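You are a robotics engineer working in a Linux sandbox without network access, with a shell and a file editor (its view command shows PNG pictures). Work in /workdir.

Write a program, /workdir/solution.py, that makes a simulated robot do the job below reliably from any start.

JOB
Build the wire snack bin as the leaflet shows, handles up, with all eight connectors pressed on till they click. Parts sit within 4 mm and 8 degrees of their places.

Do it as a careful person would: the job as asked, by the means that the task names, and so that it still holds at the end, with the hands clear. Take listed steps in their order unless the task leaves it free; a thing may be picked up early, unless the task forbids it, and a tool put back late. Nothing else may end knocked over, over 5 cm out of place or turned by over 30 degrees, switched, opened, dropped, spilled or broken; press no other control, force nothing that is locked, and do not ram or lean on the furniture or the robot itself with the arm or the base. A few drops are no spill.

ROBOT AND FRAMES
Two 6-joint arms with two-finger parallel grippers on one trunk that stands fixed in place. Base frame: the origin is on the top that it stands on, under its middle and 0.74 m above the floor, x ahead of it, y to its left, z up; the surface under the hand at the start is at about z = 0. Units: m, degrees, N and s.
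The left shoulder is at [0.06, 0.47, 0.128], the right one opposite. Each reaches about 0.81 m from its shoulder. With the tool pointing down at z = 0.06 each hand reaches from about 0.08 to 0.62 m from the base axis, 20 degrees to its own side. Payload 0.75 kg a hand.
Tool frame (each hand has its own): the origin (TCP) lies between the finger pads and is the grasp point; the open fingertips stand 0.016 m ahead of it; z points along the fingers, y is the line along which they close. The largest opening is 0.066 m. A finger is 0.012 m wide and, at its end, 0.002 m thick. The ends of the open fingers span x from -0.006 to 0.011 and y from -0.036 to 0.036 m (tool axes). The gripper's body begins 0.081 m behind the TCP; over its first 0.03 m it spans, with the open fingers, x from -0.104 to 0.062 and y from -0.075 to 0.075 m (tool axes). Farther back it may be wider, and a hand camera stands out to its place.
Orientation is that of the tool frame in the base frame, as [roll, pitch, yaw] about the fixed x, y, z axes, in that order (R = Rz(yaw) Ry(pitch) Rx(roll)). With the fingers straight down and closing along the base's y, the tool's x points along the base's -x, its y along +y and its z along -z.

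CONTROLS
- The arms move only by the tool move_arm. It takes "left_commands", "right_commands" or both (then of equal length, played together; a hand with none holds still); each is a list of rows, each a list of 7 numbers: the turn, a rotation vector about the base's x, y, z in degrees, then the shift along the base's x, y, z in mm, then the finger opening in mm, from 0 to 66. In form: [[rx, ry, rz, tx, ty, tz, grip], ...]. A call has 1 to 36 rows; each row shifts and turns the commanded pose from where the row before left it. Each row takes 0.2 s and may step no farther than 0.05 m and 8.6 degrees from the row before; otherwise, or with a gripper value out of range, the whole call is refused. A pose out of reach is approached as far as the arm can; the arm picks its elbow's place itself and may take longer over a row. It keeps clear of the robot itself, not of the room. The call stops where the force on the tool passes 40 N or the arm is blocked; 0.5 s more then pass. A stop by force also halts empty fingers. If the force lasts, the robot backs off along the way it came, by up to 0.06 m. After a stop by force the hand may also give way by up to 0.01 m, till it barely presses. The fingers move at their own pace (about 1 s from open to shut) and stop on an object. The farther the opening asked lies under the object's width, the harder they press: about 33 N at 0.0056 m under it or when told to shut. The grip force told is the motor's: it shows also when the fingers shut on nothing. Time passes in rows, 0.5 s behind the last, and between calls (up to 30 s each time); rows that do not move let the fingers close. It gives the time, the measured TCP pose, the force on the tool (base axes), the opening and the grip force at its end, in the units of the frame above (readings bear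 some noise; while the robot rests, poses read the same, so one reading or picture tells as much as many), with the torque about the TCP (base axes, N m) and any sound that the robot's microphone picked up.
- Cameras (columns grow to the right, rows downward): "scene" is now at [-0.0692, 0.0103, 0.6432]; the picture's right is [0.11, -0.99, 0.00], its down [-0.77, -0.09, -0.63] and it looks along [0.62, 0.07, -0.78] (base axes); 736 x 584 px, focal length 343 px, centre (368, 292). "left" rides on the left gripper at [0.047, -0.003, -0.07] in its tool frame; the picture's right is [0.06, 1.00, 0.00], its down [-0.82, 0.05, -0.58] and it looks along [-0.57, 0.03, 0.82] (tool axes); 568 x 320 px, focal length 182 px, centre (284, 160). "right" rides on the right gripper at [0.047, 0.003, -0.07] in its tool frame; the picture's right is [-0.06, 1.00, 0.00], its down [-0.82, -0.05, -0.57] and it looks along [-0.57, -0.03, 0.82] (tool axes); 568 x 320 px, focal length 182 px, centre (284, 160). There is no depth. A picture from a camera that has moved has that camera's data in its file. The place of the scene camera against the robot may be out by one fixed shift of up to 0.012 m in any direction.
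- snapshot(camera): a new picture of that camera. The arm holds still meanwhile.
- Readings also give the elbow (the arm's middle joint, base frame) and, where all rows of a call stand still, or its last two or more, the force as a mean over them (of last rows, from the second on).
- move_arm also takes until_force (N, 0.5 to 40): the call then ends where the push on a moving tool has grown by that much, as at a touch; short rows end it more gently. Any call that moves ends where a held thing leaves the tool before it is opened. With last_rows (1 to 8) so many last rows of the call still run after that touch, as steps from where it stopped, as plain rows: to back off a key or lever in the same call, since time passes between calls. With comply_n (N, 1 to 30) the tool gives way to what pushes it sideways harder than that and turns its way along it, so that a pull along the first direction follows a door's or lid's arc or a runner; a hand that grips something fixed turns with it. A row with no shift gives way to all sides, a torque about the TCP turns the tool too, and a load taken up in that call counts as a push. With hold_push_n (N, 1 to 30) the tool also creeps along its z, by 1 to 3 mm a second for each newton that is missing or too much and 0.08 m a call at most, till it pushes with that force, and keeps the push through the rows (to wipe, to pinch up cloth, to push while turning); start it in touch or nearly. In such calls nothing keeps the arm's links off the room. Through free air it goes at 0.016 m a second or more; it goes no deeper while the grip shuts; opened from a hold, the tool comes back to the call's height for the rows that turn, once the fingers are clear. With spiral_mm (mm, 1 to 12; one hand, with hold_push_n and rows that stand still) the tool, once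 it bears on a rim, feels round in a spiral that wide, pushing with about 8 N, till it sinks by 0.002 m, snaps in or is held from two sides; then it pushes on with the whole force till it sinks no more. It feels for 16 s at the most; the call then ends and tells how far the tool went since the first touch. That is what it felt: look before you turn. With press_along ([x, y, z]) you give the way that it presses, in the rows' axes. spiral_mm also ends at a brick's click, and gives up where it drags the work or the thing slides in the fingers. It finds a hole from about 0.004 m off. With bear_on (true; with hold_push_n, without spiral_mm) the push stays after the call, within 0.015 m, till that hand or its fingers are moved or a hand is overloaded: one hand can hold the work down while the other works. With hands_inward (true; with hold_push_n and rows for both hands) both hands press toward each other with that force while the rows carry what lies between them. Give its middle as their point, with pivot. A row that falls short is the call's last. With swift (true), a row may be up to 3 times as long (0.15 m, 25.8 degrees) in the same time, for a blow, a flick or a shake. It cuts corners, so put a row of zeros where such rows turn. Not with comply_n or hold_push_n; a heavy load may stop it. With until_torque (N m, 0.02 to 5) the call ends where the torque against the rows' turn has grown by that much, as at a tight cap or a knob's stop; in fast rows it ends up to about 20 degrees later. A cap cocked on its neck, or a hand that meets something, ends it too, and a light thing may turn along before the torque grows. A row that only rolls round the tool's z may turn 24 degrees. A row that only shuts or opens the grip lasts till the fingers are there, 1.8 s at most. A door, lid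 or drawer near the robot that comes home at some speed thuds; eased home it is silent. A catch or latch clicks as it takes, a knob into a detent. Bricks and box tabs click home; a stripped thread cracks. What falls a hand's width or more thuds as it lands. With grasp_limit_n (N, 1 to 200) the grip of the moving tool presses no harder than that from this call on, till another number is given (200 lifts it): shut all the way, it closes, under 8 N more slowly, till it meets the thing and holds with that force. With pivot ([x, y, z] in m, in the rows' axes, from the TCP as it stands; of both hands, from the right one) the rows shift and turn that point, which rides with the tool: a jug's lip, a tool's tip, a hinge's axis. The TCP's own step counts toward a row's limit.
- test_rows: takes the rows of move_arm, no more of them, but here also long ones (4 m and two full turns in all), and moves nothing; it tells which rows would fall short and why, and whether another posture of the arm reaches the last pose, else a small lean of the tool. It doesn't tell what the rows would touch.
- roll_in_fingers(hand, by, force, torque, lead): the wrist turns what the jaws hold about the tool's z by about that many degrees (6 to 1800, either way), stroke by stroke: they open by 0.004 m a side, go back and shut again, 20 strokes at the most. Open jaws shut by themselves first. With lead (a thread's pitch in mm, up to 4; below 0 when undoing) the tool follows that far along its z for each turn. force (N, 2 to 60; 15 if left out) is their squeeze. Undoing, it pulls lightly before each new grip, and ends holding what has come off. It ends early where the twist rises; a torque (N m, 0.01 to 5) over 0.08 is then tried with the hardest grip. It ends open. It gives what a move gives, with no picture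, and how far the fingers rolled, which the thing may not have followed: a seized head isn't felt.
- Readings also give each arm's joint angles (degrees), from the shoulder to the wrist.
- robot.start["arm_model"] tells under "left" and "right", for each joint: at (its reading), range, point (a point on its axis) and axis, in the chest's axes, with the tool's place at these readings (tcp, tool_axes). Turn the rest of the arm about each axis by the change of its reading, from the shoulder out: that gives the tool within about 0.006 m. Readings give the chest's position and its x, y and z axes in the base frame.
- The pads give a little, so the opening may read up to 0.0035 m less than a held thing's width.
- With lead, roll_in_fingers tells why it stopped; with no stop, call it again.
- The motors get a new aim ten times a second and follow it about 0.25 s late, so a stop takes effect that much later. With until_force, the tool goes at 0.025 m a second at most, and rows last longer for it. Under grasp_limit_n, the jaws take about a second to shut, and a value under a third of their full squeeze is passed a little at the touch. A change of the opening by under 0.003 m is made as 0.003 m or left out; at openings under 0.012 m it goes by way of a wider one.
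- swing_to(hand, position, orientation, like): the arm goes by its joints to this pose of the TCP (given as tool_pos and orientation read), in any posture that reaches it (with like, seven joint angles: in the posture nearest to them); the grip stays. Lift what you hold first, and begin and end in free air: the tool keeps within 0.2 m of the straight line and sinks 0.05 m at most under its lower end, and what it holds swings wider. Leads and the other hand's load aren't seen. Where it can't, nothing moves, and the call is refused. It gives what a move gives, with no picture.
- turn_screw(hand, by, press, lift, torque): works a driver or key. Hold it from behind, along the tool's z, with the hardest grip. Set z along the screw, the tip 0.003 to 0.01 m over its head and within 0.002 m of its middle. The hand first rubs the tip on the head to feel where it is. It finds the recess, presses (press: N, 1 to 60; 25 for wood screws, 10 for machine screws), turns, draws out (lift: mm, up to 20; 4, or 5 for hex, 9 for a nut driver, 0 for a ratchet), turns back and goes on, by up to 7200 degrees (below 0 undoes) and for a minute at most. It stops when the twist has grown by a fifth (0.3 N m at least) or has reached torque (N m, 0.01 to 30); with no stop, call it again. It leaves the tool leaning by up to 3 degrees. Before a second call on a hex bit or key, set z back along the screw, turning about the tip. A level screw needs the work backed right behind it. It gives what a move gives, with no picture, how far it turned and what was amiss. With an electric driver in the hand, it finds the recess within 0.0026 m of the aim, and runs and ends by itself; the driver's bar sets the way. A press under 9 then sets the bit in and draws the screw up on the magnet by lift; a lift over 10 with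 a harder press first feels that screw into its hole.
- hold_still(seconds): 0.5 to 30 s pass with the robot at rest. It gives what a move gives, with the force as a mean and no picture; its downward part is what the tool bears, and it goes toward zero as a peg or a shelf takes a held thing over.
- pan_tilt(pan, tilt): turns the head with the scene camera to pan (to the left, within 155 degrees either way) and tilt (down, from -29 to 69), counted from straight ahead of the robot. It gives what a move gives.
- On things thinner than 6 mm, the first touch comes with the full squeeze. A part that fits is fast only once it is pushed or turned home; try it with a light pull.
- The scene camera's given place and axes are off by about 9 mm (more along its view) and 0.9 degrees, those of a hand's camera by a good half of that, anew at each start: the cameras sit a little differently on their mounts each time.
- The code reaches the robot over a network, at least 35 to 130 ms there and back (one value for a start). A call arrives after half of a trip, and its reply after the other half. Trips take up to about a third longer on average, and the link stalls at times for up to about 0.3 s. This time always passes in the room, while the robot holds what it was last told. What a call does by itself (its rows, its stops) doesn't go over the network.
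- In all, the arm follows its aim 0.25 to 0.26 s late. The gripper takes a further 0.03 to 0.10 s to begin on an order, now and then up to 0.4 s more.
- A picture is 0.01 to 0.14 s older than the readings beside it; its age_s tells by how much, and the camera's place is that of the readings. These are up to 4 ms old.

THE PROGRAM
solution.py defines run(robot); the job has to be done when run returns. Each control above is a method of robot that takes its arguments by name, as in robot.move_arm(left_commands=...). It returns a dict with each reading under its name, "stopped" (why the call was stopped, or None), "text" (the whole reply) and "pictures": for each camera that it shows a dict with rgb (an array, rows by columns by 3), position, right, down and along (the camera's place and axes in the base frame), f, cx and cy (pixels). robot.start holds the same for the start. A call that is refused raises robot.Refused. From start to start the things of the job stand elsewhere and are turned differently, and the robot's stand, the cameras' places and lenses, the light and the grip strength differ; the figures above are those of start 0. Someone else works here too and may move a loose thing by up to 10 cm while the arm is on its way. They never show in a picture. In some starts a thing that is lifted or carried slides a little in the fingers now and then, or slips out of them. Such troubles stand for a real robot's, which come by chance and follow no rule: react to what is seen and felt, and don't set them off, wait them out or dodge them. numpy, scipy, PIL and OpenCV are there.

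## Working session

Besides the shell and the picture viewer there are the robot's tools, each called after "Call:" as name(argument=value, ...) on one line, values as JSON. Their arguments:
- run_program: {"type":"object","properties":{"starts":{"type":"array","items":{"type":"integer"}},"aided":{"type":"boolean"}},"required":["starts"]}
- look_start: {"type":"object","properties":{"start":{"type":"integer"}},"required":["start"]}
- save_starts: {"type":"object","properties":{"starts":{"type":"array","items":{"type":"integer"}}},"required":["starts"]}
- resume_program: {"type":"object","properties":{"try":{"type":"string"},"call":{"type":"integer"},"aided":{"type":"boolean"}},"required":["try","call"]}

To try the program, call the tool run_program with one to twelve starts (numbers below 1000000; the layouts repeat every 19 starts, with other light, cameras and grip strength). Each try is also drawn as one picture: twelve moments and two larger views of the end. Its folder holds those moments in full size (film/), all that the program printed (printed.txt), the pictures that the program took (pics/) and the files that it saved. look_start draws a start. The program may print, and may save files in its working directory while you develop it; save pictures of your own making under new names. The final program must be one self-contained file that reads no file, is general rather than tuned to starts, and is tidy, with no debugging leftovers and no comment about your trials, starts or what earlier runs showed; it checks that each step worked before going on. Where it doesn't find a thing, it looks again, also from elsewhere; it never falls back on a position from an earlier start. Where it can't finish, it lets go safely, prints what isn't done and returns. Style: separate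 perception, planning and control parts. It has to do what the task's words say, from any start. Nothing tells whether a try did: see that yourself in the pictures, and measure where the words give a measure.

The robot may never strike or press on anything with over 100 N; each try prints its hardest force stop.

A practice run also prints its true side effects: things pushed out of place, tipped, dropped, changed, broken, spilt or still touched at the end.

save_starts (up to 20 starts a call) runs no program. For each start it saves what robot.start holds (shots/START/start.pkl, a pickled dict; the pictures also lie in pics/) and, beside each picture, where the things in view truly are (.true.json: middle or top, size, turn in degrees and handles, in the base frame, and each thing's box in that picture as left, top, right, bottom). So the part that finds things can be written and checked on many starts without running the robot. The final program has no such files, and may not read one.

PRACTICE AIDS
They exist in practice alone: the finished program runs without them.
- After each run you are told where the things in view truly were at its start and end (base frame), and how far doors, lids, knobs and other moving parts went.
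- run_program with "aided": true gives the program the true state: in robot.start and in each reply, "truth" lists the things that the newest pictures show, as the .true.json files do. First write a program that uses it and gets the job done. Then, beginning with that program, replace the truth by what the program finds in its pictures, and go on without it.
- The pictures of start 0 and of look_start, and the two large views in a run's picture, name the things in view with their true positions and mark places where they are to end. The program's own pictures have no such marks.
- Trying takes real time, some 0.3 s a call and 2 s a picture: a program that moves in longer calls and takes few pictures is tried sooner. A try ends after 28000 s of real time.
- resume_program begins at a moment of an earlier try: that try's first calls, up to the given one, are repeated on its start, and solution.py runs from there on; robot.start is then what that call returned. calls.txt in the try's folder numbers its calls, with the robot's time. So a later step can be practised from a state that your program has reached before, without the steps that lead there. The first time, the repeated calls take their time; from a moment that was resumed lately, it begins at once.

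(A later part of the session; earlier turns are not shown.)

```bash
cd /workdir; cat src/00_head.py src/10_geometry.py src/20_arm.py src/25_parts.py
```

```text
"""Builds the wire snack bin."""

from collections import Counter
from copy import copy
from dataclasses import dataclass
from functools import cache, partial
from itertools import product, takewhile

import cv2
import numpy as np
from scipy.optimize import nnls
from scipy.spatial.distance import cdist
from scipy.spatial.transform import Rotation
# ---------------------------------------------------------------------------
# Geometry (metres and radians; a pose is a 4 x 4 matrix in the base frame)
# ---------------------------------------------------------------------------

DEG = np.pi / 180
UP = np.array([0.0, 0.0, 1.0])


def turn(axis, angle):
    """Rotation matrices about the x, y or z axis (0, 1, 2), for one angle or many."""
    angle = np.asarray(angle, float)
    i, j = (axis + 1) % 3, (axis + 2) % 3
    R = np.zeros(angle.shape + (3, 3))
    R[..., axis, axis] = 1
    R[..., i, i] = R[..., j, j] = np.cos(angle)
    R[..., j, i] = np.sin(angle)
    R[..., i, j] = -R[..., j, i]
    return R


def rotation(vector):
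    return Rotation.from_rotvec(vector).as_matrix()


def rotvec(R):
    return Rotation.from_matrix(R).as_rotvec()


def pose(R=np.eye(3), t=(0, 0, 0)):
    R, t = np.asarray(R, float), np.asarray(t, float)
    T = np.zeros(np.broadcast_shapes(R.shape[:-2], t.shape[:-1]) + (4, 4))
    T[..., :3, :3], T[..., :3, 3], T[..., 3, 3] = R, t, 1
    return T


def flat(x, y, yaw, z=0.0):
    """Pose of an upright thing."""
    return pose(turn(2, yaw), np.stack(np.broadcast_arrays(x, y, z), -1))


def shift(x=0.0, y=0.0, z=0.0):
    return pose(t=(x, y, z))


def inv(T):
    return np.linalg.inv(T)


def place(T, points):
    """Points (n, 3) carried by one pose or by many."""
    return points @ np.swapaxes(T[..., :3, :3], -1, -2) + T[..., None, :3, 3]


def yaw_of(T):
    return np.arctan2(T[..., 1, 0], T[..., 0, 0])


def lean_of(T):
    return np.arccos(np.clip(T[..., 2, 2], -1, 1))


def levelled(T, z=0.0):
    return flat(T[0, 3], T[1, 3], yaw_of(T), z)


def wrap(angle, period=2 * np.pi):
    return (angle + period / 2) % period - period / 2


def gap(A, B):
    """Turn (about its own origin) and shift that take pose A to pose B."""
    return np.concatenate([rotvec(B[..., :3, :3] @ np.swapaxes(A[..., :3, :3], -1, -2)),
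                           B[..., :3, 3] - A[..., :3, 3]], -1)


def near(A, B, degrees, millimetres):
    way = gap(A, B)
    return norm(way[:3]) < degrees * DEG and norm(way[3:]) < millimetres / 1000


def nudged(T, step):
    return pose(rotation(step[..., :3]) @ T[..., :3, :3], T[..., :3, 3] + step[..., 3:])


def norm(v):
    return np.linalg.norm(v, axis=-1)


def grid(*axes):
    """All combinations of the values, one row each."""
    return np.stack(np.meshgrid(*axes, indexing="ij"), -1).reshape(-1, len(axes))


def span(reach, step):
    return np.arange(-reach, reach + step / 2, step)


def leeway(turns, shifts, axes=np.eye(3)):
    """Information matrix of a pose that may be off by so many degrees and mm along the axes."""
    blocks = np.kron(np.eye(2), axes)
    spread = np.r_[np.ones(3) * turns * DEG, np.ones(3) * shifts / 1000]
    return blocks @ np.diag(spread ** -2.0) @ blocks.T


def about(information, lever):
    """An information matrix that holds for a point at `lever` from a pose, for the pose itself."""
    carry = np.eye(6)
    carry[3:, :3] = np.cross(lever, np.eye(3))
    return carry.T @ information @ carry


def scatter(T, information, count):
    """The pose, and others that are as far from it as its leeway makes likely."""
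    steps = np.random.default_rng(0).multivariate_normal(np.zeros(6), inv(information), count)
    return [T, *(nudged(T, step) for step in steps)]


def pointing(heading, tilt):
    """Tool axes with the fingers down, tipped by `tilt` toward `heading`; the camera is below."""
    return turn(2, heading) @ turn(1, np.pi - np.asarray(tilt))


class Arm:
    """Kinematics of one arm: as the motors read it, and as it truly is after calibration."""

    # joint offsets (6), give under gravity (2), tilt (2) and shift (3) of its foot,
    # turn (3) and shift (3) of its camera: how large each may be
    SPREAD = np.r_[np.array([1.0, 1.0, 1.0, 3.0, 2.5, 2.0]) * DEG, [0.08 * DEG] * 2,
                   [0.5 * DEG] * 2, [0.004] * 3, [0.7 * DEG] * 3, [0.005] * 3]
    WEIGHTS = np.array([8.0, 5.0, 3.5, 6.0])  # N: upper arm, two halves of the forearm, hand
    LIVE = [0, 1, 3, 4, 5, 6]  # the readings list a joint that this arm lacks

    def __init__(self, start, side):
        model = start["arm_model"][side]
        points = np.array(model["point"])[self.LIVE] + start["chest position"]
        self.side = side
        self.housing = 0.03 if side == "right" else -0.03  # of the wrist's motor, beside the forearm
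        self.shoulder = points[1]
        up = np.sign(model["axis"][0][2])
        self.signs = np.array([up, 1, 1, up, 1, up])
        self.limits = np.sort(np.array(model["range"])[self.LIVE] * self.signs[:, None]) * DEG
        at = np.array(model["at"])[self.LIVE] * self.signs * DEG
        upper = (points[2] - points[1]) @ turn(2, at[0]) @ turn(1, at[1])
        self.upper = np.round(upper, 2) * [1, 0, 1]
        self.fore = round(norm(points[4] - points[2]), 2)
        self.hand = round(norm(np.array(model["tcp"]) + start["chest position"] - points[4]), 2)
        self.told_mount = inv(self.read_tool(start)) @ camera_pose(start["pictures"][side])
        self.mount_count = 1
        self.errors = np.zeros(len(self.SPREAD))

    def read_tool(self, reply):
        angles = reply[self.side + "_orientation"]
        return pose(Rotation.from_euler("xyz", angles, degrees=True).as_matrix(),
                    reply[self.side + "_tool_pos"])

    def read_joints(self, reply):
        """The rounded joint readings, refined by the reading of the tool's pose."""
        q = np.array(reply[self.side + "_joint angles"])[self.LIVE] * self.signs * DEG
        T = self.chain(q)[0]
        slope = self.jacobian(q, T[:3, 3])
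        weighed = slope.T @ leeway(0.06, 0.2)
        return q + np.linalg.solve(weighed @ slope + np.eye(6) / (0.03 * DEG) ** 2,
                                   weighed @ gap(T, self.read_tool(reply)))

    def chain(self, q):
        """Ideal tool pose, and a point on and the axis of each joint."""
        q = np.asarray(q)
        waist = turn(2, q[..., 0])
        fore = waist @ turn(1, q[..., 1] + q[..., 2])
        rolled = fore @ turn(2, q[..., 3])
        R = rolled @ turn(1, q[..., 4]) @ turn(2, q[..., 5])
        elbow = self.shoulder + waist @ turn(1, q[..., 1]) @ self.upper
        wrist = elbow + self.fore * fore[..., 2]
        root = np.broadcast_to(self.shoulder, elbow.shape)
        points = np.stack([root, root, elbow, wrist, wrist, wrist], -2)
        axes = np.stack([waist[..., 2], waist[..., 1], waist[..., 1], fore[..., 2],
                         rolled[..., 1], R[..., 2]], -2)
        return pose(R, wrist + self.hand * R[..., 2]), points, axes

    def solve(self, T, near=None):
        """Ideal joint angles for tool poses, and by how much (rad) they stay inside the limits."""
        d = T[..., :3, 3] - self.hand * T[..., :3, 2] - self.shoulder
        a, b, far = norm(self.upper), self.fore, norm(d)
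        crook = np.arctan2(self.upper[0], self.upper[2])
        cosine = (far ** 2 - a * a - b * b) / (2 * a * b)
        bend = np.arccos(np.clip(cosine, -1, 1))
        q0 = np.arctan2(d[..., 1], d[..., 0])
        q1 = (np.arctan2(norm(d[..., :2]), d[..., 2]) - crook
              - np.arctan2(b * np.sin(bend), a + b * np.cos(bend)))
        q2 = bend + crook
        W = np.swapaxes(turn(2, q0) @ turn(1, q1 + q2), -1, -2) @ T[..., :3, :3]
        q = np.stack([q0, q1, q2, np.arctan2(W[..., 1, 2], W[..., 0, 2]),
                      np.arccos(np.clip(W[..., 2, 2], -1, 1)),
                      np.arctan2(W[..., 2, 1], -W[..., 2, 0])], -1)
        if near is not None:
            q = near + wrap(q - near)
        room = np.minimum(q - self.limits[:, 0], self.limits[:, 1] - q).min(-1)
        stretch = np.where(cosine > 1, 1 - cosine, bend) - 8 * DEG
        return q, np.minimum(room, np.minimum(stretch, q[..., 4] - 10 * DEG))

    def jacobian(self, q, point):
        """Turn and shift of a point that rides on the tool, for each joint (6 x 6)."""
        _, points, axes = self.chain(q)
        return np.c_[axes, np.cross(axes, point - points)].T

    def gravity(self, q):
        """Torque of the arm's own weight on its shoulder and elbow."""
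        T, points, axes = self.chain(q)
        root, elbow, wrist = points[..., 1, :], points[..., 2, :], points[..., 3, :]
        centres = np.stack([0.3 * root + 0.7 * elbow, 0.7 * elbow + 0.3 * wrist,
                            0.2 * elbow + 0.8 * wrist, 0.55 * wrist + 0.45 * T[..., :3, 3]], -2)
        out = (centres * np.cross(axes[..., 1, :], UP)[..., None, :]).sum(-1)
        outs = (points[..., 1:3, :] * np.cross(axes[..., 1, :], UP)[..., None, :]).sum(-1)
        return np.stack([(out - outs[..., :1]) @ self.WEIGHTS,
                         (out - outs[..., 1:])[..., 1:] @ self.WEIGHTS[1:]], -1)

    def _bent(self, q, errors):
        bent = np.zeros(np.shape(q)) + errors[:6]
        bent[..., 1:3] += errors[6:8] * (self.gravity(q) - [6.0, 3.0])
        return bent

    def _footing(self, errors):
        R = turn(0, errors[8]) @ turn(1, errors[9])
        return pose(R, self.shoulder - R @ self.shoulder + errors[10:13])

    def tool(self, q, errors=None):
        """True tool pose at these readings."""
        errors = self.errors if errors is None else errors
        return self._footing(errors) @ self.chain(q + self._bent(q, errors))[0]

    def mount(self, errors=None):
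        """True camera pose in the tool frame."""
        return nudged(self.told_mount, (self.errors if errors is None else errors)[13:])

    def note_mount(self, tool, camera):
        """Averages the noise out of the told place of the camera on the hand."""
        self.mount_count += 1
        self.told_mount = nudged(self.told_mount,
                                 gap(self.told_mount, inv(tool) @ camera) / self.mount_count)

    def camera(self, told, errors=None):
        """True camera pose for the one that is told with a picture."""
        return self.tool(self.solve(told @ inv(self.told_mount))[0], errors) @ self.mount(errors)

    def joints(self, T, near=None):
        """Readings that put the true tool at T, and their room to the limits."""
        q, room = self.solve(inv(self._footing(self.errors)) @ T, near)
        q = q - self._bent(q, self.errors)
        inside = np.minimum(q - self.limits[:, 0], self.limits[:, 1] - q).min(-1)
        return q, np.minimum(room, np.minimum(inside, q[..., 2] - 20 * DEG))


class Mast:
    """The scene camera, whose told pose is off by a fixed turn and shift."""

    SPREAD = np.r_[[0.7 * DEG] * 3, [0.008] * 3]

    def __init__(self):
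        self.errors = np.zeros(6)

    def camera(self, told, errors=None):
        return nudged(told, self.errors if errors is None else errors)


def camera_pose(picture):
    axes = np.array([picture["right"], picture["down"], picture["along"]]).T
    return pose(Rotation.from_matrix(axes).as_matrix(), picture["position"])


# ---------------------------------------------------------------------------
# The kit and the hand (each part's frame lies in the middle of its underside)
# ---------------------------------------------------------------------------

STUDS = np.array([[0.11, 0.075, 0], [-0.11, 0.075, 0], [-0.11, -0.075, 0], [0.11, -0.075, 0]])
RADIUS = 0.018  # of the connectors and of the discs under the studs
DISC_HEIGHT = 0.006
STUD_HEIGHT = 0.016
WIRE = 0.002  # radius of the panels' frames, and half the width of the slots
TRAY = (0.27, 0.21, 0.011)
TRAY_FLOOR = 0.004
LEAFLET = (0.193, 0.42, 0.265)  # its board rises from the +x edge of its plate and leans back
LEAFLET_LEAN = 30 * DEG


@dataclass(frozen=True)
class Kind:
    name: str
    length: float
    height: float
    seat: float  # how high its underside sits in the finished bin
    engaged: float  # how far above that it first meets the parts below it
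    caught: float  # and how far at the most when it rests on them after it has gone in
    tight: float = -0.006  # and from where on it only goes in under a push
    slots: tuple = ()  # of a connector: the heights between which their sides run straight
    rim: float = 0.0  # of a connector: the height of its cylinder
    handle: float = 0.0  # of a panel: how far it rises above the top edge

    @property
    def opening(self):
        return 0.048 if self.slots else 0.03

    @property
    def backed(self):
        """In the tool frame: where the hand waits and looks before it grips such a part."""
        return shift(z=-0.045 if self.slots else -0.07)

    @property
    def turns(self):
        """The turns that leave it looking the same."""
        return flat(0, 0, np.arange(0, 360, 90 if self.slots else 180) * DEG)


FOOT = Kind("foot connector", 2 * RADIUS, 0.035, DISC_HEIGHT, 0.01, 0.009, 0.0088, (0.014, 0.030), rim=0.035)
TOP = Kind("top connector", 2 * RADIUS, 0.030, 0.112, 0.023, 0.0177, 0.002, (0.005, 0.021), rim=0.0265)
LONG = Kind("long panel", 0.214, 0.115, 0.02, 0.021, 0.0045, handle=0.023)
SHORT = Kind("short panel", 0.144, 0.115, 0.02, 0.021, 0.0045)
# The leaflet's steps. Connector n sits over stud n; wall n runs from stud n to the next.
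STEPS = (FOOT, (0, 1, 2, 3)), (LONG, (0, 2)), (SHORT, (1, 3)), (TOP, (0, 1, 2, 3))


def seat_of(kind, index):
    """A part's place in the frame of the floor panel. A wall's y axis points out of the bin."""
    if kind.slots:
        return shift(*STUDS[index, :2], kind.seat)
    middle = (STUDS[index] + STUDS[(index + 1) % 4]) / 2
    return flat(*middle[:2], index * np.pi / 2, kind.seat)


def resting(kind, spots, headings, tip):
    """Poses of a connector that rests at the spots, tipped by 0, 90 or 180 degrees toward the headings."""
    middles = spots + (RADIUS if tip == 90 else kind.height / 2) * UP
    return pose(turn(2, headings) @ turn(1, tip * DEG), middles) @ shift(z=-kind.height / 2)


def inward(seat, by):
    """A seat moved toward the bin's long axis: the long walls have play, and only that way a stop."""
    return shift(y=-by * np.sign(seat[1, 3])) @ seat


@dataclass(eq=False)
class Part:
    kind: Kind
    pose: np.ndarray
    home: np.ndarray = None  # of a part in a hand: where it was taken from

    @property
    def middle(self):
        return (self.pose @ shift(z=self.kind.height / 2))[:3, 3]

    @property
    def tip(self):
        """Of a connector: 0 if it stands upright, 90 on its side, 180 on its head."""
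        return 90 * round(lean_of(self.pose) / (90 * DEG))


WIDEST = 0.066
# Balls (x, y, z, radius) in the tool frame; a finger's y counts outward from its pad.
FINGER_BALLS = np.array([
    [-1, 1, 14, 2], [6, 1, 14, 2], [-3, 4, 4, 4], [8, 4, 4, 4], [-5, 7, -8, 7], [10, 7, -8, 7],
    [-7, 12, -24, 11], [13, 12, -24, 11], [-10, 15, -44, 14], [20, 15, -44, 14],
    [-6, 14, -64, 14], [16, 14, -64, 14]]) / 1000
BODY_BALLS = np.array(
    [[x, y, -88, 17] for x in (-6, 16) for y in (-62, -31, 0, 31, 62)]
    + [[52, 0, -82, 14], [-82, -8, -116, 26], [-82, 8, -116, 26], [-45, 0, -122, 22],
       [0, 0, -120, 36], [0, 0, -160, 40], [0, 0, -200, 45]]) / 1000


def both_fingers(rows, opening):
    """Rows (x, y, z, ...) of one finger, set at this opening and mirrored for the other."""
    one = np.array(rows, float)
    one[:, 1] += opening / 2
    other = one.copy()
    other[:, 1] *= -1
    return one, other
```

```bash
cd /workdir; cat src/30_vision.py src/32_fingers.py src/33_plan.py src/34_floor.py
```

```text
# ---------------------------------------------------------------------------
# Perception: laying line models of known parts over pictures
# ---------------------------------------------------------------------------

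# A mark is a dark wire of a given radius, or one of these; an outline has a plain surface inside it.
DARK_EDGE, DARK_OUTLINE, ANY_EDGE, ANY_OUTLINE = 0.0, -1.0, -2.0, -3.0
PLAIN = 0.001, 0.002, 0.0035  # how far inside an outline its surface is tested
GLARE = 0.45  # pixels by which the bright side of an edge spreads over the dark one


class View:
    """One picture, the true pose of its camera, and the pixels that the own hand hides."""

    def __init__(self, picture, name):
        self.name = name
        self.rgb = picture["rgb"].astype(np.float32)
        self.grey = self.rgb @ np.float32([0.5, 0.4, 0.1])
        self.focal = picture["f"]
        self.centre = np.array([picture["cx"], picture["cy"]]) - 0.5
        self.told = self.camera = camera_pose(picture)
        self.hidden = np.zeros(self.grey.shape, bool)

    @property
    def eye(self):
        return self.camera[:3, 3]

    def project(self, points):
        local = (points - self.eye) @ self.camera[:3, :3]
        depth = np.maximum(local[..., 2], 1e-3)
        return self.centre + self.focal * local[..., :2] / depth[..., None], depth

    def ray(self, pixels):
        flat_part = (np.asarray(pixels, float) - self.centre) / self.focal
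        return np.insert(flat_part, 2, 1.0, axis=-1) @ self.camera[:3, :3].T

    def at_height(self, pixels, z):
        ray = self.ray(pixels)
        return self.eye + ray * ((z - self.eye[2]) / ray[..., 2])[..., None]

    def shows(self, pixels):
        rows, columns = self.hidden.shape
        u, v = np.moveaxis(np.rint(np.clip(pixels, -1, 1e4)).astype(int), -1, 0)
        inside = (u >= 2) & (u < columns - 2) & (v >= 2) & (v < rows - 2)
        return inside & ~self.hidden[np.clip(v, 0, rows - 1), np.clip(u, 0, columns - 1)]


def sample(image, pixels):
    """Image values at an array of pixel positions of any shape."""
    spots = np.asarray(pixels, np.float32).reshape(-1, 2)
    padded = np.pad(spots, ((0, -len(spots) % 1024), (0, 0))).reshape(-1, 1024, 2)
    values = cv2.remap(image, padded, None, cv2.INTER_LINEAR, borderMode=cv2.BORDER_REPLICATE)
    values = values.reshape((-1,) + image.shape[2:])[:len(spots)]
    return values.reshape(pixels.shape[:-1] + image.shape[2:])


def marks(points, along, outward, kind):
    """Rows of a line model: point, direction of the line, its outer side, kind of mark."""
    points = np.asarray(points, float).reshape(-1, 3)
    return np.c_[points, np.broadcast_to(along, points.shape),
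                 np.broadcast_to(outward, points.shape), np.full(len(points), kind)]


def line(a, b, kind, outward=(0, 0, 0), step=0.005):
    a, b = np.array(a, float), np.array(b, float)
    count = max(2, int(norm(b - a) / step))
    return marks(a + np.outer((np.arange(count) + 0.5) / count, b - a), (b - a) / norm(b - a),
                 outward, kind)


def spokes(count):
    angles = np.arange(count) * 2 * np.pi / count
    return np.c_[np.cos(angles), np.sin(angles), np.zeros(count)]


def rim(eye, centre, radius, height, kind, count=40):
    """The round parts of the outline of an upright cylinder, seen from above."""
    out = spokes(count)
    points = centre + radius * out
    points[((eye - points) * out).sum(1) < 0, 2] += height
    return marks(points, np.cross(UP, out), out, kind)


def carried(T, model):
    R = T[:3, :3].T
    return np.c_[place(T, model[:, :3]), model[:, 3:6] @ R, model[:, 6:9] @ R, model[:, 9]]


def outlined(view, shape, T):
    """A shape (a function from the eye's place to a line model) at the pose T, for one view."""
    return carried(T, shape((view.eye - T[:3, 3]) @ T[:3, :3]))


def profiles(view, model, offsets):
    """For each mark: its pixel, the way across its line, and how well it fits at each offset."""
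    pixels, depth = view.project(model[:, :3])
    along = view.project(model[:, :3] + 1e-4 * model[:, 3:6])[0] - pixels
    along /= norm(along)[:, None] + 1e-12
    across = along[:, ::-1] * [-1, 1]
    outward = view.project(model[:, :3] + 1e-4 * model[:, 6:9])[0] - pixels
    across[(outward * across).sum(1) < 0] *= -1
    pixels = np.where(depth[:, None] > 0.015, pixels, -1e3)
    track = pixels[:, None] + offsets[:, None] * across[:, None]

    def beside(image, rows, distance):
        spots = track[rows] + (np.reshape(distance, (-1, 1)) * across[rows])[:, None]
        return sum(sample(image, spots + k * along[rows, None]) for k in (-1, 0, 1)) / 3

    response = np.zeros(track.shape[:2])
    rows = model[:, 9] > 0
    if rows.any():
        half = np.maximum(model[rows, 9] * view.focal / depth[rows], 0.5)
        a, b = beside(view.grey, rows, -half - 1.2), beside(view.grey, rows, half + 1.2)
        core = (beside(view.grey, rows, -0.6 * half) + beside(view.grey, rows, 0.6 * half)) / 2
        response[rows] = ((a + b) / 2 - core - 0.25 * abs(a - b)) / ((a + b) / 2 + 10)
        response[rows] /= np.clip(3 * half - 0.5, 1, 4)[:, None]  # thick wires have to be darker
    for kind in np.unique(model[~rows, 9]):
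        rows = model[:, 9] == kind
        image = view.grey if kind > ANY_EDGE else view.rgb
        contrast = np.asarray if kind > ANY_EDGE else norm
        a, b = beside(image, rows, -0.8), beside(image, rows, 0.8)
        step = contrast(b - a)
        if kind in (DARK_OUTLINE, ANY_OUTLINE):
            inside = [beside(image, rows, -0.8 - deep * view.focal / depth[rows]) for deep in PLAIN]
            step -= 0.8 * np.max([contrast(c - a) for c in inside], 0).clip(0)
        response[rows] = step / (np.maximum(a, b).reshape(len(a), -1).max(1, keepdims=True) + 10)
    return pixels, across, response


def strength(response):
    return np.clip((response - 0.04) / 0.15, 0, 1)


def follow_marks(view, model, reach):
    """Seeks each mark across its line: that direction, the pixel found, weight, in sight."""
    offsets = span(reach, 0.5)
    pixels, across, response = profiles(view, model, offsets)
    best = np.argmax((response * np.exp(-0.25 * (offsets / reach) ** 2))[:, 1:-1], 1) + 1
    a, b, c = (response[np.arange(len(model)), best + k] for k in (-1, 0, 1))
    offset = offsets[best] + np.clip(0.25 * (a - c) / np.minimum(a - 2 * b + c, -1e-6), -0.5, 0.5)
    found = pixels + (offset + GLARE * np.isin(model[:, 9], (DARK_EDGE, DARK_OUTLINE)))[:, None] * across
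    seen = view.shows(pixels) & view.shows(found)
    return across, found, strength(b) * (b >= a) * (b >= c) * seen, seen


def pixel_slopes(view, points, centre, across):
    """How far points move across their lines as their shape turns about `centre` and shifts."""
    pixels, depth = view.project(points)
    slope = np.c_[across * view.focal, -(across * (pixels - view.centre)).sum(1)]
    slope = slope / depth[:, None] @ view.camera[:3, :3].T
    return np.c_[np.cross(points - centre, slope), slope]


def search(views, shape, guess, prior, reach=16):
    """The pose within the leeway of a guess that lays the most marks on lines, by random trials."""
    offsets, slopes, tables = span(reach, 0.5), [], []
    for view in views:
        model = outlined(view, shape, guess)
        pixels, across, response = profiles(view, model, offsets)
        seen = view.shows(pixels)
        slopes.append(pixel_slopes(view, model[seen, :3], guess[:3, 3], across[seen]))
        tables.append(np.tanh(np.maximum(response[seen], 0) / 0.25))
    spread = np.linalg.cholesky(inv(prior))
    slopes, table = np.float32(2 * np.vstack(slopes) @ spread), np.vstack(tables)
    table = np.pad(np.float32(table - table.mean(1, keepdims=True)), ((0, 0), (1, 1)))
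    rows, random = np.arange(len(table))[:, None], np.random.default_rng(0)
    trials = 1.3 * random.normal(size=(4000, 6))
    for keep, stir in (150, 0.35), (60, 0.2), (25, 0.1), (10, 0.05), (1, 0):
        columns = np.clip(slopes @ np.float32(trials.T) + (2 * reach + 1.5), 0, table.shape[1] - 1)
        scores = table[rows, columns.astype(int)].sum(0) - 0.5 * (trials ** 2).sum(1)
        best = trials[np.argsort(-scores)[:keep]]
        trials = np.vstack([best, np.repeat(best, 1500 // keep, 0) + stir * random.normal(size=(1500, 6))])
    return nudged(guess, spread @ best[0])


@dataclass
class Match:
    pose: np.ndarray
    information: np.ndarray
    count: int  # marks that lie on their lines in the pictures
    share: float  # of the marks in sight

    @property
    def merit(self):
        return self.share * np.sqrt(self.count)


def match(views, shape, guess, prior, reaches, start=None, noise=0.4):
    """Refines the pose of a shape, from the guess or from another start."""
    T = guess if start is None else start
    for reach in reaches:
        found = []
        for view in views:
            model = shape((view.eye - T[:3, 3]) @ T[:3, :3])
            found.append((view, model[:, :3], *follow_marks(view, carried(T, model), reach)))
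        for tolerance in np.array([0.3, 0.15, 0.15]) * reach:
            information, pull, count = prior.copy(), -prior @ gap(guess, T), 0
            for view, points, across, pixels, weight, _ in found:
                points = place(T, points)
                miss = ((pixels - view.project(points)[0]) * across).sum(1)
                slope = pixel_slopes(view, points, T[:3, 3], across)
                trust = weight / (1 + (miss / tolerance) ** 2) / noise ** 2
                information += (slope * trust[:, None]).T @ slope
                pull += slope.T @ (trust * miss)
                count += int(((weight > 0.15) & (abs(miss) < 0.7)).sum())
            T = nudged(T, np.linalg.solve(information, pull))
    return Match(T, information, count, count / max(sum(f[-1].sum() for f in found), 1))


def best_match(views, shape, guess, prior, reaches, starts):
    """The best of the matches that begin at several poses."""
    return max((match(views, shape, guess, prior, reaches, start) for start in starts),
               key=lambda found: found.merit)


def match_mesh(views, shape, guess, prior, cell):
    """The best fit of a wire panel; as its mesh repeats, the fits one cell aside are tried too."""
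    found = match(views, shape, guess, prior, (2, 1.5), search(views, shape, guess, prior))
    for _ in range(2):
        asides = [found.pose @ pose(t=way * step) for step in cell for way in (-1, 1)]
        rival = best_match(views, shape, guess, prior, (2, 1.5), asides)
        if rival.merit <= found.merit:
            break
        found = rival
    return found
# The inner and the upper edge of a finger as its camera sees them, and what else it covers.
FINGER_EDGES = np.array([[-1.4, 0.0, 16], [-21.8, 5.6, -40], [8.2, 1.6, 16], [13.8, 13.8, -12]]) / 1000
FINGER_COVER = np.array([[8.2, 0, 16], [-1.4, 0, 16], [-34, 9, -72], [16.2, 19, -24],
                         [26, 5, -42], [26, 30, -42], [30, 30, -62], [30, 6, -62]]) / 1000


def match_fingers(view, mount, opening):
    """The tool frame in a hand camera's picture, for a rough pose of the camera on the hand."""
    model = []
    for side, (a, b, c, d) in zip((1, -1), both_fingers(FINGER_EDGES, opening)):
        model += [line(a, b, DARK_EDGE, (-1, -side, 0), 0.003),
                  line(c, d, DARK_EDGE, (1, side, 0), 0.002)]
    view = copy(view)
    view.camera, view.hidden = mount, np.zeros_like(view.hidden)
    return match([view], lambda eye: np.vstack(model), np.eye(4), leeway(1, 6),
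                 (30, 20, 12, 6, 3, 2))


def hide_hull(view, points):
    if len(points):
        cover = np.zeros(view.hidden.shape, np.uint8)
        pixels = np.clip(view.project(points)[0], -3000, 3000).astype(np.int32)
        cv2.fillConvexPoly(cover, cv2.convexHull(pixels), 1)
        view.hidden = view.hidden | (cv2.dilate(cover, np.ones((7, 7))) > 0)


def hide_fingers(view, tool, opening):
    for points in both_fingers(FINGER_COVER, opening):
        hide_hull(view, place(tool, points))


def hide_balls(view, centres, radii):
    cover = view.hidden.astype(np.uint8)
    pixels, depth = view.project(centres)
    sizes = view.focal * radii * norm(centres - view.eye) / depth ** 2
    for pixel, size in zip(pixels[depth > 1.5 * radii], sizes[depth > 1.5 * radii]):
        cv2.circle(cover, np.rint(pixel).astype(int), int(size + 1), 1, -1)
    view.hidden = cover > 0


def hide_part(view, kind, T):
    """Masks a connector, or a panel that is seen at such a slant that its mesh is opaque."""
    if kind.slots:
        return hide_balls(view, place(T, kind.height / 2 * UP[None]), np.array([RADIUS + 0.004]))
    if facing(kind, place(inv(T), view.eye[None])[0]) < 0.25:
        points = place(T, grid(np.linspace(-0.5, 0.5, 40) * kind.length, [-0.003, 0.003],
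                               np.linspace(0, kind.height, 20)))
        hide_hull(view, points[view.project(points)[1] > 0.01])
class PlanView:
    """A picture laid on a level plane, to seek flat patterns in; its rows run along x."""

    def __init__(self, view, centre, reach, half, z, cell):
        self.steps = span(round(half / cell) * cell, cell)
        steps = span(reach + half, cell)
        self.points = grid(centre[0] + steps, centre[1] + steps, z).reshape(len(steps), -1, 3)
        pixels, depth = view.project(self.points)
        self.seen = view.shows(pixels) & (depth > 0.01)
        self.rgb = sample(view.rgb, pixels) * self.seen[..., None]

    def seek(self, image, pattern, yaws):
        """Where the pattern (inner and outer weights at local points) fits best at each yaw."""
        size, found = len(self.steps), []
        for yaw in yaws:
            local = grid(self.steps, self.steps) @ turn(2, yaw)[:2, :2]
            inner, outer = pattern(local.reshape(size, size, 2))
            weights = inner / inner.sum() - 1.3 * outer / outer.sum()
            score = cv2.matchTemplate(np.float32(image), np.float32(weights), cv2.TM_CCORR)
            i, j = np.unravel_index(score.argmax(), score.shape)
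            found.append((score[i, j], *self.points[i + size // 2, j + size // 2, :2], yaw))
        return [flat(*row[1:]) for row in sorted(found, reverse=True)]


LYING_FLAT = leeway([0.2, 0.2, 5], [15, 15, 1])


def find_rectangle(view, size, centre, reach, yaws, sides=4):
    """A pale tray or plate on the wood; with three sides, the one toward +x may be hidden."""
    half = np.array(size[:2]) / 2
    plan = PlanView(view, centre, reach, norm(half) + 0.03, size[2], 0.005)
    blue = plan.rgb[..., 2] / (plan.rgb[..., 0] + 1)
    wood = np.percentile(blue[plan.seen], 30)
    pale = np.clip((blue - wood) / (0.9 - wood) * 2 - 1, -1, 1) * (plan.rgb[..., 0] > 70)

    def pattern(local):
        out = (abs(local) - half).max(-1)
        counts = (local[..., 0] < 0.5 * half[0]) | (sides == 4)
        return 1.0 * ((out < 0) & (out > -0.025) & counts), 1.0 * ((out > 0) & (out < 0.025) & counts)

    corners = np.c_[half * [[1, 1], [-1, 1], [-1, -1], [1, -1]], np.full(4, size[2])]
    model = np.vstack([line(corners[i], corners[(i + 1) % 4], ANY_EDGE, step=0.01)
                       for i in range(sides)])
    found = match([view], lambda eye: model, plan.seek(pale, pattern, yaws)[0], LYING_FLAT, (4, 3, 2))
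    return levelled(found.pose) if found.share > 0.35 else None
FLOOR_PITCH = np.array([0.0144, 0.0146, 1])  # of its mesh


def floor_shape(eye, feet=(), mesh=True):
    """Line model of the floor panel: discs (some with feet on), frame and, if asked, mesh."""
    model = []
    for corner, stud in enumerate(STUDS):
        disc = rim(eye, stud, RADIUS, DISC_HEIGHT, DARK_EDGE)
        outer = (abs(disc[:, :2]) > abs(stud[:2]) + 0.002).any(1)
        model.append(disc[outer & ((disc[:, 2] == 0) | (corner not in feet))])
    for s in (-1, 1):
        model.append(line([-0.088, s * 0.07265, 0.0035], [0.088, s * 0.07265, 0.0035], WIRE))
        model.append(line([s * 0.10775, -0.053, 0.0035], [s * 0.10775, 0.053, 0.0035], WIRE))
    if mesh:
        model.append(marks(grid(span(6.5, 1), span(4.5, 1), 0.004) * FLOOR_PITCH, (0, 1, 0), 0, 0.0007))
        model.append(marks(grid(span(7, 1), span(4, 1), 0.004) * FLOOR_PITCH, (1, 0, 0), 0, 0.0007))
    model = np.vstack(model)
    model = model[norm(abs(model[:, :2]) - STUDS[0, :2]) > RADIUS - 0.0005]
    for corner in feet:
        model = model[~behind(eye, model[:, :3], STUDS[corner], DISC_HEIGHT + FOOT.height)]
    return model


def behind(eye, points, centre, height):
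    """Which low points a connector standing at `centre` hides from an eye above."""
    run = (eye - points)[:, :2] * (height / max(eye[2], height))
    along = np.clip(((centre - points)[:, :2] * run).sum(1) / (run ** 2).sum(1), 0, 1)
    return (along > 0) & (norm((points - centre)[:, :2] + along[:, None] * run) < RADIUS + 0.001)


def floor_pattern(local):
    to_disc = norm(abs(local) - STUDS[0, :2]) - RADIUS
    to_frame = (abs(local) - STUDS[0, :2]).max(-1)
    outside = np.minimum(to_disc, to_frame)
    return (1.0 * (to_disc < 0) + (abs(to_frame + 0.002) < 0.003) + 0.1 * (to_frame < 0),
            1.0 * ((outside > 0.003) & (outside < 0.012)))


def seek_floor(view, centre, reach, yaws):
    """Rough poses of the floor panel within `reach` of a point, the likeliest first."""
    plan = PlanView(view, centre, reach, 0.165, 0.004, 0.003)
    red = plan.rgb[..., 0]
    around = cv2.morphologyEx(red, cv2.MORPH_CLOSE, np.ones((19, 19)))
    dark = np.minimum((around - red) / (around + 20), 0.5) * plan.seen
    return plan.seek(cv2.GaussianBlur(dark, (0, 0), 0.8), floor_pattern, yaws)


def match_floor(view, guess, prior, feet):
    """The fit of the whole floor panel near a guess, and that of its outline alone."""
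    found = match_mesh([view], partial(floor_shape, feet=feet), guess, prior, np.diag(FLOOR_PITCH)[:2])
    return found, match([view], partial(floor_shape, feet=feet, mesh=False), guess, prior, (1.5,),
                        found.pose)
```

```bash
cd /workdir; cat src/36_connectors.py src/37_panels.py src/40_calibration.py src/45_eyes.py
```

```text
def connector_outline(kind, eye):
    """Line model of a connector's rims and sides, whatever its turn about its axis."""
    edge = DARK_OUTLINE if kind is FOOT else ANY_OUTLINE
    out = spokes(48)
    facing = out @ eye > RADIUS
    lower = facing if eye[2] > 0 else ~facing
    upper = facing if eye[2] < kind.rim else ~facing | (kind is TOP)
    model = [marks(RADIUS * out[rows] + z * UP, np.cross(UP, out[rows]), out[rows] + way * UP, edge)
             for rows, z, way in ((lower, 0, -1), (upper, kind.rim, 1))]
    away = norm(eye[:2])
    if away > 1.5 * RADIUS:
        for angle in np.arctan2(eye[1], eye[0]) + np.array([-1, 1]) * np.arccos(RADIUS / away):
            side = turn(2, angle)[:, 0]
            model.append(line(RADIUS * side + 0.003 * UP, RADIUS * side + (kind.rim - 0.003) * UP,
                              edge, side, 0.003))
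    return np.vstack(model)


def slot_edges(kind, eye):
    """Line model of the mouths of those slots that face the eye."""
    model = [np.zeros((0, 10))]
    for angle, way in product(np.arange(4) * np.pi / 2, (-1, 1)):
        out, round_it, _ = turn(2, angle + way * WIRE / RADIUS).T
        sight = eye - RADIUS * out - np.mean(kind.slots) * UP
        if sight @ out > max(0.25 * norm(sight[:2]), 0.12 * norm(sight)):
            a, b = (RADIUS * out + z * UP for z in np.add(kind.slots, [0.002, -0.002]))
            model.append(line(a, b, DARK_EDGE if kind is FOOT else ANY_EDGE, way * round_it, 0.0015))
    return np.vstack(model)


def connector_shape(kind, eye):
    outline = connector_outline(kind, eye)
    notched = (abs(outline[:, :2]).min(1) < 0.0055) & (outline[:, 2] == kind.rim * (kind is FOOT))
    return np.vstack([outline[~notched], slot_edges(kind, eye)])


def slot_yaw(views, kind, T):
    """The turn about its axis that lays a connector's slots best on edges, and how well."""
    yaws, scores = span(45, 2)[1:] * DEG, []
    for yaw in yaws:
        turned, total, count = T @ flat(0, 0, yaw), 0, 4
        for view in views:
            model = slot_edges(kind, (view.eye - T[:3, 3]) @ turned[:3, :3])
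            if len(model):
                _, _, weight, seen = follow_marks(view, carried(turned, model), 1.5)
                total, count = total + weight.sum(), count + seen.sum()
        scores.append(total / count)
    scores = np.array(scores)
    scores = (2 * scores + np.roll(scores, 1) + np.roll(scores, -1)) / 4
    return yaws[scores.argmax()], scores.max() - np.median(scores)


def seek_connectors(views, spots, shapes):
    """Poses at those spots where the pictures have the outline of one of these connectors."""
    total, seen = np.zeros((len(shapes), len(spots))), np.zeros(len(spots))
    for view in views:
        image = cv2.GaussianBlur(np.log(view.rgb + 20), (0, 0), 1.0)
        slopes = [cv2.Sobel(image, cv2.CV_32F, *order) / 8 for order in ((1, 0), (0, 1))]
        rows = np.flatnonzero(view.shows(view.project(spots + 0.016 * UP)[0]))
        seen[rows] += 1
        for (k, shape), spoke in product(enumerate(shapes), spokes(20)):
            axis, out = shape.pose[:3, 2], shape.pose[:3, :3] @ spoke
            points = spots[rows] + shape.pose[:3, 3] + RADIUS * out
            sights = view.eye - points
            points += np.outer((sights @ out) * (sights @ axis) < 0, shape.kind.rim * axis)
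            pixels = view.project(points)[0]
            along = view.project(points + 0.001 * np.cross(axis, out))[0] - pixels
            along /= norm(along)[:, None] + 1e-9
            du, dv = (sample(slope, pixels) for slope in slopes)
            across = norm(du * along[:, 1:] - dv * along[:, :1])
            lengthwise = norm(du * along[:, :1] + dv * along[:, 1:])
            total[k, rows] += np.tanh((across - lengthwise) / 0.04) * view.shows(pixels) / 20
    score, found = total.max(0) / (seen + 0.5), []
    while score.max() > 0.2 and len(found) < 20:
        best = score.argmax()
        found.append(shift(*spots[best]) @ shapes[total[:, best].argmax()].pose)
        score[norm(spots - spots[best]) < 1.6 * RADIUS] = 0
    return found


def connector_kind(views, T):
    """A foot is black and a top connector grey, against what lies around it."""
    ratios = []
    for view in views:
        top, around = (view.project(place(T, spokes(16) * radius + z * UP))[0]
                       for radius, z in ((0.011, 0.029), (0.035, 0)))
        if view.shows(top).all():
            ratios.append(np.median(sample(view.grey, top))
                          / np.percentile(sample(view.grey, around), 80))
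    return FOOT if ratios and min(ratios) < 0.36 else TOP


def match_connector(views, kind, guess, prior, tries=0, enough=0.6):
    """A connector's pose, or None."""
    found = best_match(views, partial(connector_outline, kind), guess, prior, (5, 3, 2),
                       scatter(guess, prior, tries))
    if found.share < 0.75 * enough:
        return None
    yaw, contrast = slot_yaw(views, kind, found.pose)
    spin = flat(0, 0, yaw)
    found = match(views, partial(connector_shape, kind), guess @ spin, prior, (2, 2),
                  found.pose @ spin)
    return found if contrast > 0.12 and found.count > 40 * enough and found.share > enough else None
def facing(kind, eye):
    """How squarely a wall panel is seen from these places in its frame: 1 face-on, 0 edge-on."""
    return abs(eye[..., 1]) / norm(eye - kind.height / 2 * UP)


def panel_outline(kind, eye):
    """Line model of a wall panel seen nearly edge-on, when it looks like one dark band."""
    half, top = kind.length / 2 - WIRE, kind.height - WIRE
    corners = np.array([[-half, 0, WIRE], [half, 0, WIRE], [half, 0, top], [-half, 0, top]])
    model = [np.zeros((0, 10))]
    for a, b, side in ((corners[i - 1], corners[i], side) for i in range(4) for side in (-1, 1)):
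        out = side * np.cross(b - a, eye - a)
        out /= norm(out) + 1e-12
        if ((corners - eye) @ out / norm(corners - eye) < 0.5 * WIRE / norm(a - eye)).all():
            edge = line(a + WIRE * out, b + WIRE * out, DARK_EDGE, out)
            model.append(edge[(abs(edge[:, 0]) > 0.04) | (edge[:, 2] < 0.05) | (kind.handle == 0)])
    return np.vstack(model)


def panel_shape(kind, eye, mesh=True):
    """Line model of a wall panel: frame, handle and, if the eye sees its face, mesh."""
    half, top = kind.length / 2 - WIRE, kind.height - WIRE
    if facing(kind, eye) < 0.15:
        return panel_outline(kind, eye)
    model = [line((-half + 0.003, 0, z), (half - 0.003, 0, z), WIRE) for z in (WIRE, top)]
    model += [line((x, 0, 0.005), (x, 0, top - 0.003), WIRE, step=0.004) for x in (-half, half)]
    if kind.handle:
        bar = top + kind.handle
        model += [line((x, 0, top + 0.004), (x, 0, bar - 0.007), WIRE, step=0.003) for x in (-0.03, 0.03)]
        model.append(line((-0.022, 0, bar), (0.022, 0, bar), WIRE, step=0.004))
    if mesh and facing(kind, eye) > 0.35:
        xs, zs = np.linspace(-half, half, 2 * round(half / 0.007) + 1), np.linspace(WIRE, top, 17)
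        model.append(marks(grid(xs[2:-1:2], 0, zs[1::2]), UP, 0, 0.0007))
        model.append(marks(grid(xs[1::2], 0, zs[2:-1:2]), (1, 0, 0), 0, 0.0007))
    return np.vstack(model)


def match_panel(views, kind, guess, prior):
    """The pose of a wall panel whose face at least one of the pictures shows, or None."""
    found = match_mesh(views, partial(panel_shape, kind), guess, prior, 0.014 * np.eye(3)[::2])
    return found.pose if found.share > 0.55 and found.count > 110 else None


def match_racked(views, kind, guess, prior, starts):
    """The best fit of a panel in the rack, where its neighbours' mesh shows through its own."""
    frame = best_match(views, partial(panel_shape, kind, mesh=False), guess, prior, (5, 3, 2), starts)
    found = match(views, partial(panel_shape, kind), guess, prior, (2, 1.5), frame.pose)
    found.share = frame.share
    return found


def seek_panels(views, rack):
    """The panels that stand in the rack's clips, the surest first."""
    fits = []
    for kind, offset in product((LONG, SHORT), span(0.088, 0.008)):
        guess = rack @ shift(0, offset, TRAY_FLOOR)
        prior = leeway([2, 0.4, 1], [3, 5, 2], guess[:3, :3])
        starts = [guess @ pose(turn(0, lean)) for lean in (-2 * DEG, 2 * DEG)]
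        fits.append((match_racked(views, kind, guess, prior, starts), kind))
    panels = []
    for found, kind in sorted(fits, key=lambda fit: (0.35 - fit[0].share) * (fit[1].length + 0.12)):
        if found.share > 0.48 and all(norm(gap(found.pose, p.pose)[3:]) > 0.03 for p in panels):
            panels.append(Part(kind, found.pose))
    return panels
class Calibration:
    """Fits the errors of the arms and cameras to all sightings of the floor panel and fingers."""

    UNMODELLED = np.linalg.inv(leeway(0.07, 0.3))
    AT_ODDS = 50  # a rise in the squared misfit that noise does not explain
    TELLING = 120  # marks that a sighting needs to prove that the panel has moved

    def __init__(self, rigs):
        self.rigs = rigs
        self.stands = np.zeros((0, 3))  # x, y and yaw of each place where the panel has lain
        self.sightings = []
        self.fingers = {}
        self.cost = 0.0

    def _weight(self, found):
        return np.linalg.cholesky(np.linalg.inv(np.linalg.inv(found.information)
                                                + self.UNMODELLED)).T

    def add_fingers(self, name, mount, found):
        self.fingers[name] = inv(mount) @ found.pose, self._weight(found)
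        self._accept(*self._fit(self.sightings, self.stands))

    def add_floor(self, name, view, found, moved):
        """Takes in a sighting and gives the panel's pose, or None if the sighting cannot be true."""
        elsewhere = np.vstack([self.stands, [*found.pose[:2, 3], yaw_of(found.pose)]])
        options = [self.stands, elsewhere] if found.count > self.TELLING else [self.stands]
        for stands in [elsewhere] if moved or not self.sightings else options:
            sightings = self.sightings + [(name, view.told, inv(view.camera) @ found.pose,
                                           self._weight(found), len(stands) - 1)]
            values, cost = self._fit(sightings, stands)
            if cost < self.cost + self.AT_ODDS:
                self.sightings = sightings
                self._accept(values, cost)
                return flat(*self.stands[-1])
        return None

    def _split(self, values):
        *errors, stands = np.split(values, np.cumsum([len(r.SPREAD) for r in self.rigs.values()]))
        return dict(zip(self.rigs, errors)), stands.reshape(-1, 3)

    def _accept(self, values, cost):
        errors, self.stands = self._split(values)
        self.cost = cost
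        for name, rig in self.rigs.items():
            rig.errors = errors[name]

    def _fit(self, sightings, stands):
        stacks = {name: [np.array(column) for column in zip(*(s[1:] for s in sightings
                                                              if s[0] == name))]
                  for name in self.rigs if any(s[0] == name for s in sightings)}
        spread = np.concatenate([rig.SPREAD for rig in self.rigs.values()])

        def misses(values):
            errors, places = self._split(values)
            parts = [values[:len(spread)] / spread]
            for name, (told, seen, weight, stand) in stacks.items():
                floors = self.rigs[name].camera(told, errors[name]) @ seen
                parts.append((weight @ gap(flat(*places[stand].T), floors)[..., None]).ravel())
            for name, (seen, weight) in self.fingers.items():
                parts.append(weight @ gap(np.eye(4), self.rigs[name].mount(errors[name]) @ seen))
            return np.concatenate(parts)

        values = np.concatenate([rig.errors for rig in self.rigs.values()] + [stands.ravel()])
        for _ in range(3):
            miss = misses(values)
            slope = np.array([misses(values + step) - miss for step in 1e-6 * np.eye(len(values))])
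            step = np.linalg.lstsq(slope.T / 1e-6, -miss, rcond=None)[0]
            values = values + step
            if abs(step).max() < 0.003:
                break
        return values, (misses(values) ** 2).sum()
class Eyes:
    """Takes pictures and keeps the cameras' calibration and the room's model up to date."""

    ROUGH, FINE = leeway(4, 20), leeway([0.7, 0.7, 2], [6, 6, 3])
    STANDING = leeway([0.4, 0.4, 3], [6, 6, 2.5])

    def __init__(self, robot, hands, room):
        self.robot, self.room = robot, room
        self.hands = {hand.side: hand for hand in hands}
        self.rigs = {"scene": Mast(), **{hand.side: hand.arm for hand in hands}}
        self.calibration = Calibration(self.rigs)

    def snap(self, name):
        picture = self.robot.snapshot(camera=name)["pictures"][name]
        if name in self.hands:
            self.rigs[name].note_mount(self.hands[name].read_pose, camera_pose(picture))
        return self.posed(View(picture, name))

    def posed(self, view):
        """Brings a picture's camera pose and finger mask up to the newest calibration."""
        rig = self.rigs[view.name]
        view.camera, view.hidden = rig.camera(view.told), np.zeros_like(view.hidden)
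        if view.name in self.hands:
            hide_fingers(view, view.camera @ inv(rig.mount()), self.hands[view.name].width)
        for name, hand in self.hands.items():
            if name != view.name:
                hide_balls(view, *arm_balls(hand.arm, hand.q, hand_balls(hand.width)))
        return view

    def sight_fingers(self, view):
        mount = self.rigs[view.name].mount()
        found = match_fingers(view, mount, self.hands[view.name].width)
        if found.share > 0.85 and view.name not in self.calibration.fingers:
            self.calibration.add_fingers(view.name, mount, found)
            self.posed(view)

    def sight_fixtures(self, view):
        """Finds the leaflet and the trays in a scene picture."""
        for name, found in (
                ("leaflet", find_rectangle(view, (*LEAFLET[:2], 0.002), (0.2, 0), 0.22,
                                           span(40, 4) * DEG, sides=3)),
                ("tray", find_rectangle(view, TRAY, (0.55, 0.38), 0.18, span(88, 4) * DEG)),
                ("rack", find_rectangle(view, TRAY, (0.52, -0.22), 0.18, span(88, 4) * DEG))):
            if found is not None:
                setattr(self.room, name, found)

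    def _like_before(self, T):
        """The panel looks the same after a half turn; its corners keep their numbers."""
        before = self.room.floor
        if before is not None and abs(wrap(yaw_of(T) - yaw_of(before))) > np.pi / 2:
            return T @ flat(0, 0, np.pi)
        return T

    def past_parts(self, view, skip=None):
        """A copy of a picture in which the held and the built parts, all but one, are masked."""
        room, view = self.room, copy(view)
        for hand in self.hands.values():
            if hand.load and hand.load is not skip:
                hide_part(view, hand.load.kind, hand.tool @ hand.load.pose)
        for part in room.built.values():
            if part is not skip and (skip or part.kind is not FOOT):
                hide_part(view, part.kind, room.floor @ part.pose)
        return view

    def sight_floor(self, whole, rough=False):
        """Finds the floor panel in a picture, near its last place or else farther off."""
        room, feet, view = self.room, self.room.fitted(FOOT), self.past_parts(whole)
        fits = [] if rough else [match_floor(view, room.floor, self.FINE, feet)]
        if rough or fits[0][1].share < 0.75:
            guesses = (seek_floor(view, (0.52, 0.05), 0.25, span(88, 4) * DEG) if view.name == "scene"
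                       else seek_floor(view, room.floor[:2, 3], 0.13,
                                       yaw_of(room.floor) + span(45, 3) * DEG))
            for guess in guesses[:2]:
                near_it = match([view], partial(floor_shape, feet=feet, mesh=False), guess,
                                self.ROUGH if rough else self.FINE, (12, 8, 5, 3, 2))
                fits.append(match_floor(view, self._like_before(near_it.pose), self.FINE, feet))
        found, outline = max(fits, key=lambda fit: fit[0].merit * fit[1].share)
        usual = not rough and found is fits[0][0]
        if found.share < 0.55 or outline.share < (0.58 if usual else 0.7) or outline.count < (28 if usual else 50):
            return False
        floor = self.calibration.add_floor(view.name, view, found, room.touched)
        if floor is None:
            return False
        room.floor, room.touched = floor, False
        self.posed(whole)
        return True

    def sight_connectors(self, views):
        """Lists the loose connectors anew from several pictures of the tray and its surroundings."""
        room, found = self.room, []
        for guess in seek_connectors(views, room.tray_spots(), [Part(FOOT, np.eye(4)), Part(TOP, np.eye(4))]):
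            kind = connector_kind(views, guess)
            fit = match_connector(views, kind, guess, self.STANDING, enough=0.5)
            if fit and all(norm(gap(fit.pose, p.pose)[3:]) > 1.5 * RADIUS for _, p in found):
                found.append((fit.share, Part(kind, fit.pose)))
        found.sort(key=lambda entry: -entry[0])
        room.loose = [part for part in room.loose if not part.kind.slots]
        for kind in FOOT, TOP:
            room.loose += [part for _, part in found if part.kind is kind][:4 - len(room.fitted(kind))]

    def sight_connector(self, view, part):
        """Measures a loose connector afresh; says whether it is still where it was."""
        found = match_connector([view], part.kind, part.pose, self.STANDING, 20)
        if found:
            part.pose = levelled(found.pose, found.pose[2, 3])
        return bool(found)

    def sight_held_connector(self, view):
        """Measures how a connector sits in the fingers, where it may have turned or slid."""
        hand = self.hands[view.name]
        tool = view.camera @ inv(hand.arm.mount())
        guess, shape = tool @ hand.load.pose, partial(connector_shape, hand.load.kind)
        prior = leeway([0.7, 1.2, 3], [2, 0.5, 3], turn(2, yaw_of(tool)))
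        found = match([view], shape, guess, prior, (2, 1.5), search([view], shape, guess, prior, 24))
        if found.share > 0.3:
            hand.load.pose = inv(tool) @ found.pose
        return found.share > 0.3

    def sight_panels(self, views):
        """Lists the panels in the rack anew."""
        room, found = self.room, seek_panels(views, self.room.rack)
        room.loose = [part for part in room.loose if part.kind.slots]
        for kind in LONG, SHORT:
            room.loose += [part for part in found if part.kind is kind][:2 - len(room.fitted(kind))]

    def sight_panel(self, views, part):
        """Measures a panel in the rack afresh; says whether it is still where it was."""
        prior = leeway([1, 0.2, 0.5], [0.5, 2, 0.3], part.pose[:3, :3])
        found = match_racked(views, part.kind, part.pose, prior, scatter(part.pose, prior, 8))
        if found.share > 0.48:
            part.pose = found.pose
        return found.share > 0.48

    def sight_held_panel(self, views, hand):
        """Measures how a panel hangs in the fingers, where it may have swung in its own plane."""
        guess = hand.tool @ hand.load.pose
        prior = about(leeway([1.5, 5, 1], [4, 1, 4], guess[:3, :3]), (hand.tool - guess)[:3, 3])
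        found = match_panel([self.past_parts(view, hand.load) for view in views], hand.load.kind,
                            guess, prior)
        if found is not None:
            hand.load.pose = inv(hand.tool) @ found
        return found is not None

    def sight_wall(self, views, part):
        """Measures a panel that stands in the feet, in the frame of the floor panel."""
        guess = self.room.floor @ part.pose
        prior = leeway([2, 2, 1], [2.5, 1.5, 4], guess[:3, :3])
        found = match_panel([self.past_parts(view, part) for view in views], part.kind, guess, prior)
        if found is not None:
            part.pose = inv(self.room.floor) @ found
        return found is not None

    def sight_seated(self, views, part):
        """Measures a connector that sits on its seat, perhaps too high, in the floor panel's frame."""
        guess = self.room.floor @ part.pose @ shift(z=0.003)
        prior = leeway([2, 2, 2], [2, 2, 5], guess[:3, :3])
        found = best_match(views, partial(connector_outline, part.kind), guess, prior, (3, 2, 1.5),
                           scatter(guess, prior, 20))
        if found.share < 0.6 or found.count < 45:
            return False
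        part.pose = inv(self.room.floor) @ found.pose
        return True

    def sight_lean(self, views, corners):
        """How far the tops of a long wall stand outward of their studs; None if neither is made out."""
        leans = []
        for corner in corners:
            seat = self.room.floor @ seat_of(TOP, corner)
            found = best_match(views, partial(connector_outline, TOP), seat,
                               leeway([1, 0.5, 1], [2, 3, 0.7], seat[:3, :3]), (3, 2, 1.5),
                               [seat @ shift(y=y) for y in (-0.003, 0, 0.003)])
            if found.share > 0.6 and found.count > 50:
                middle = inv(self.room.floor) @ found.pose @ shift(z=TOP.height / 2)
                leans.append(abs(middle[1, 3]) - STUDS[0, 1])
        return max(leans, key=abs, default=None)
```

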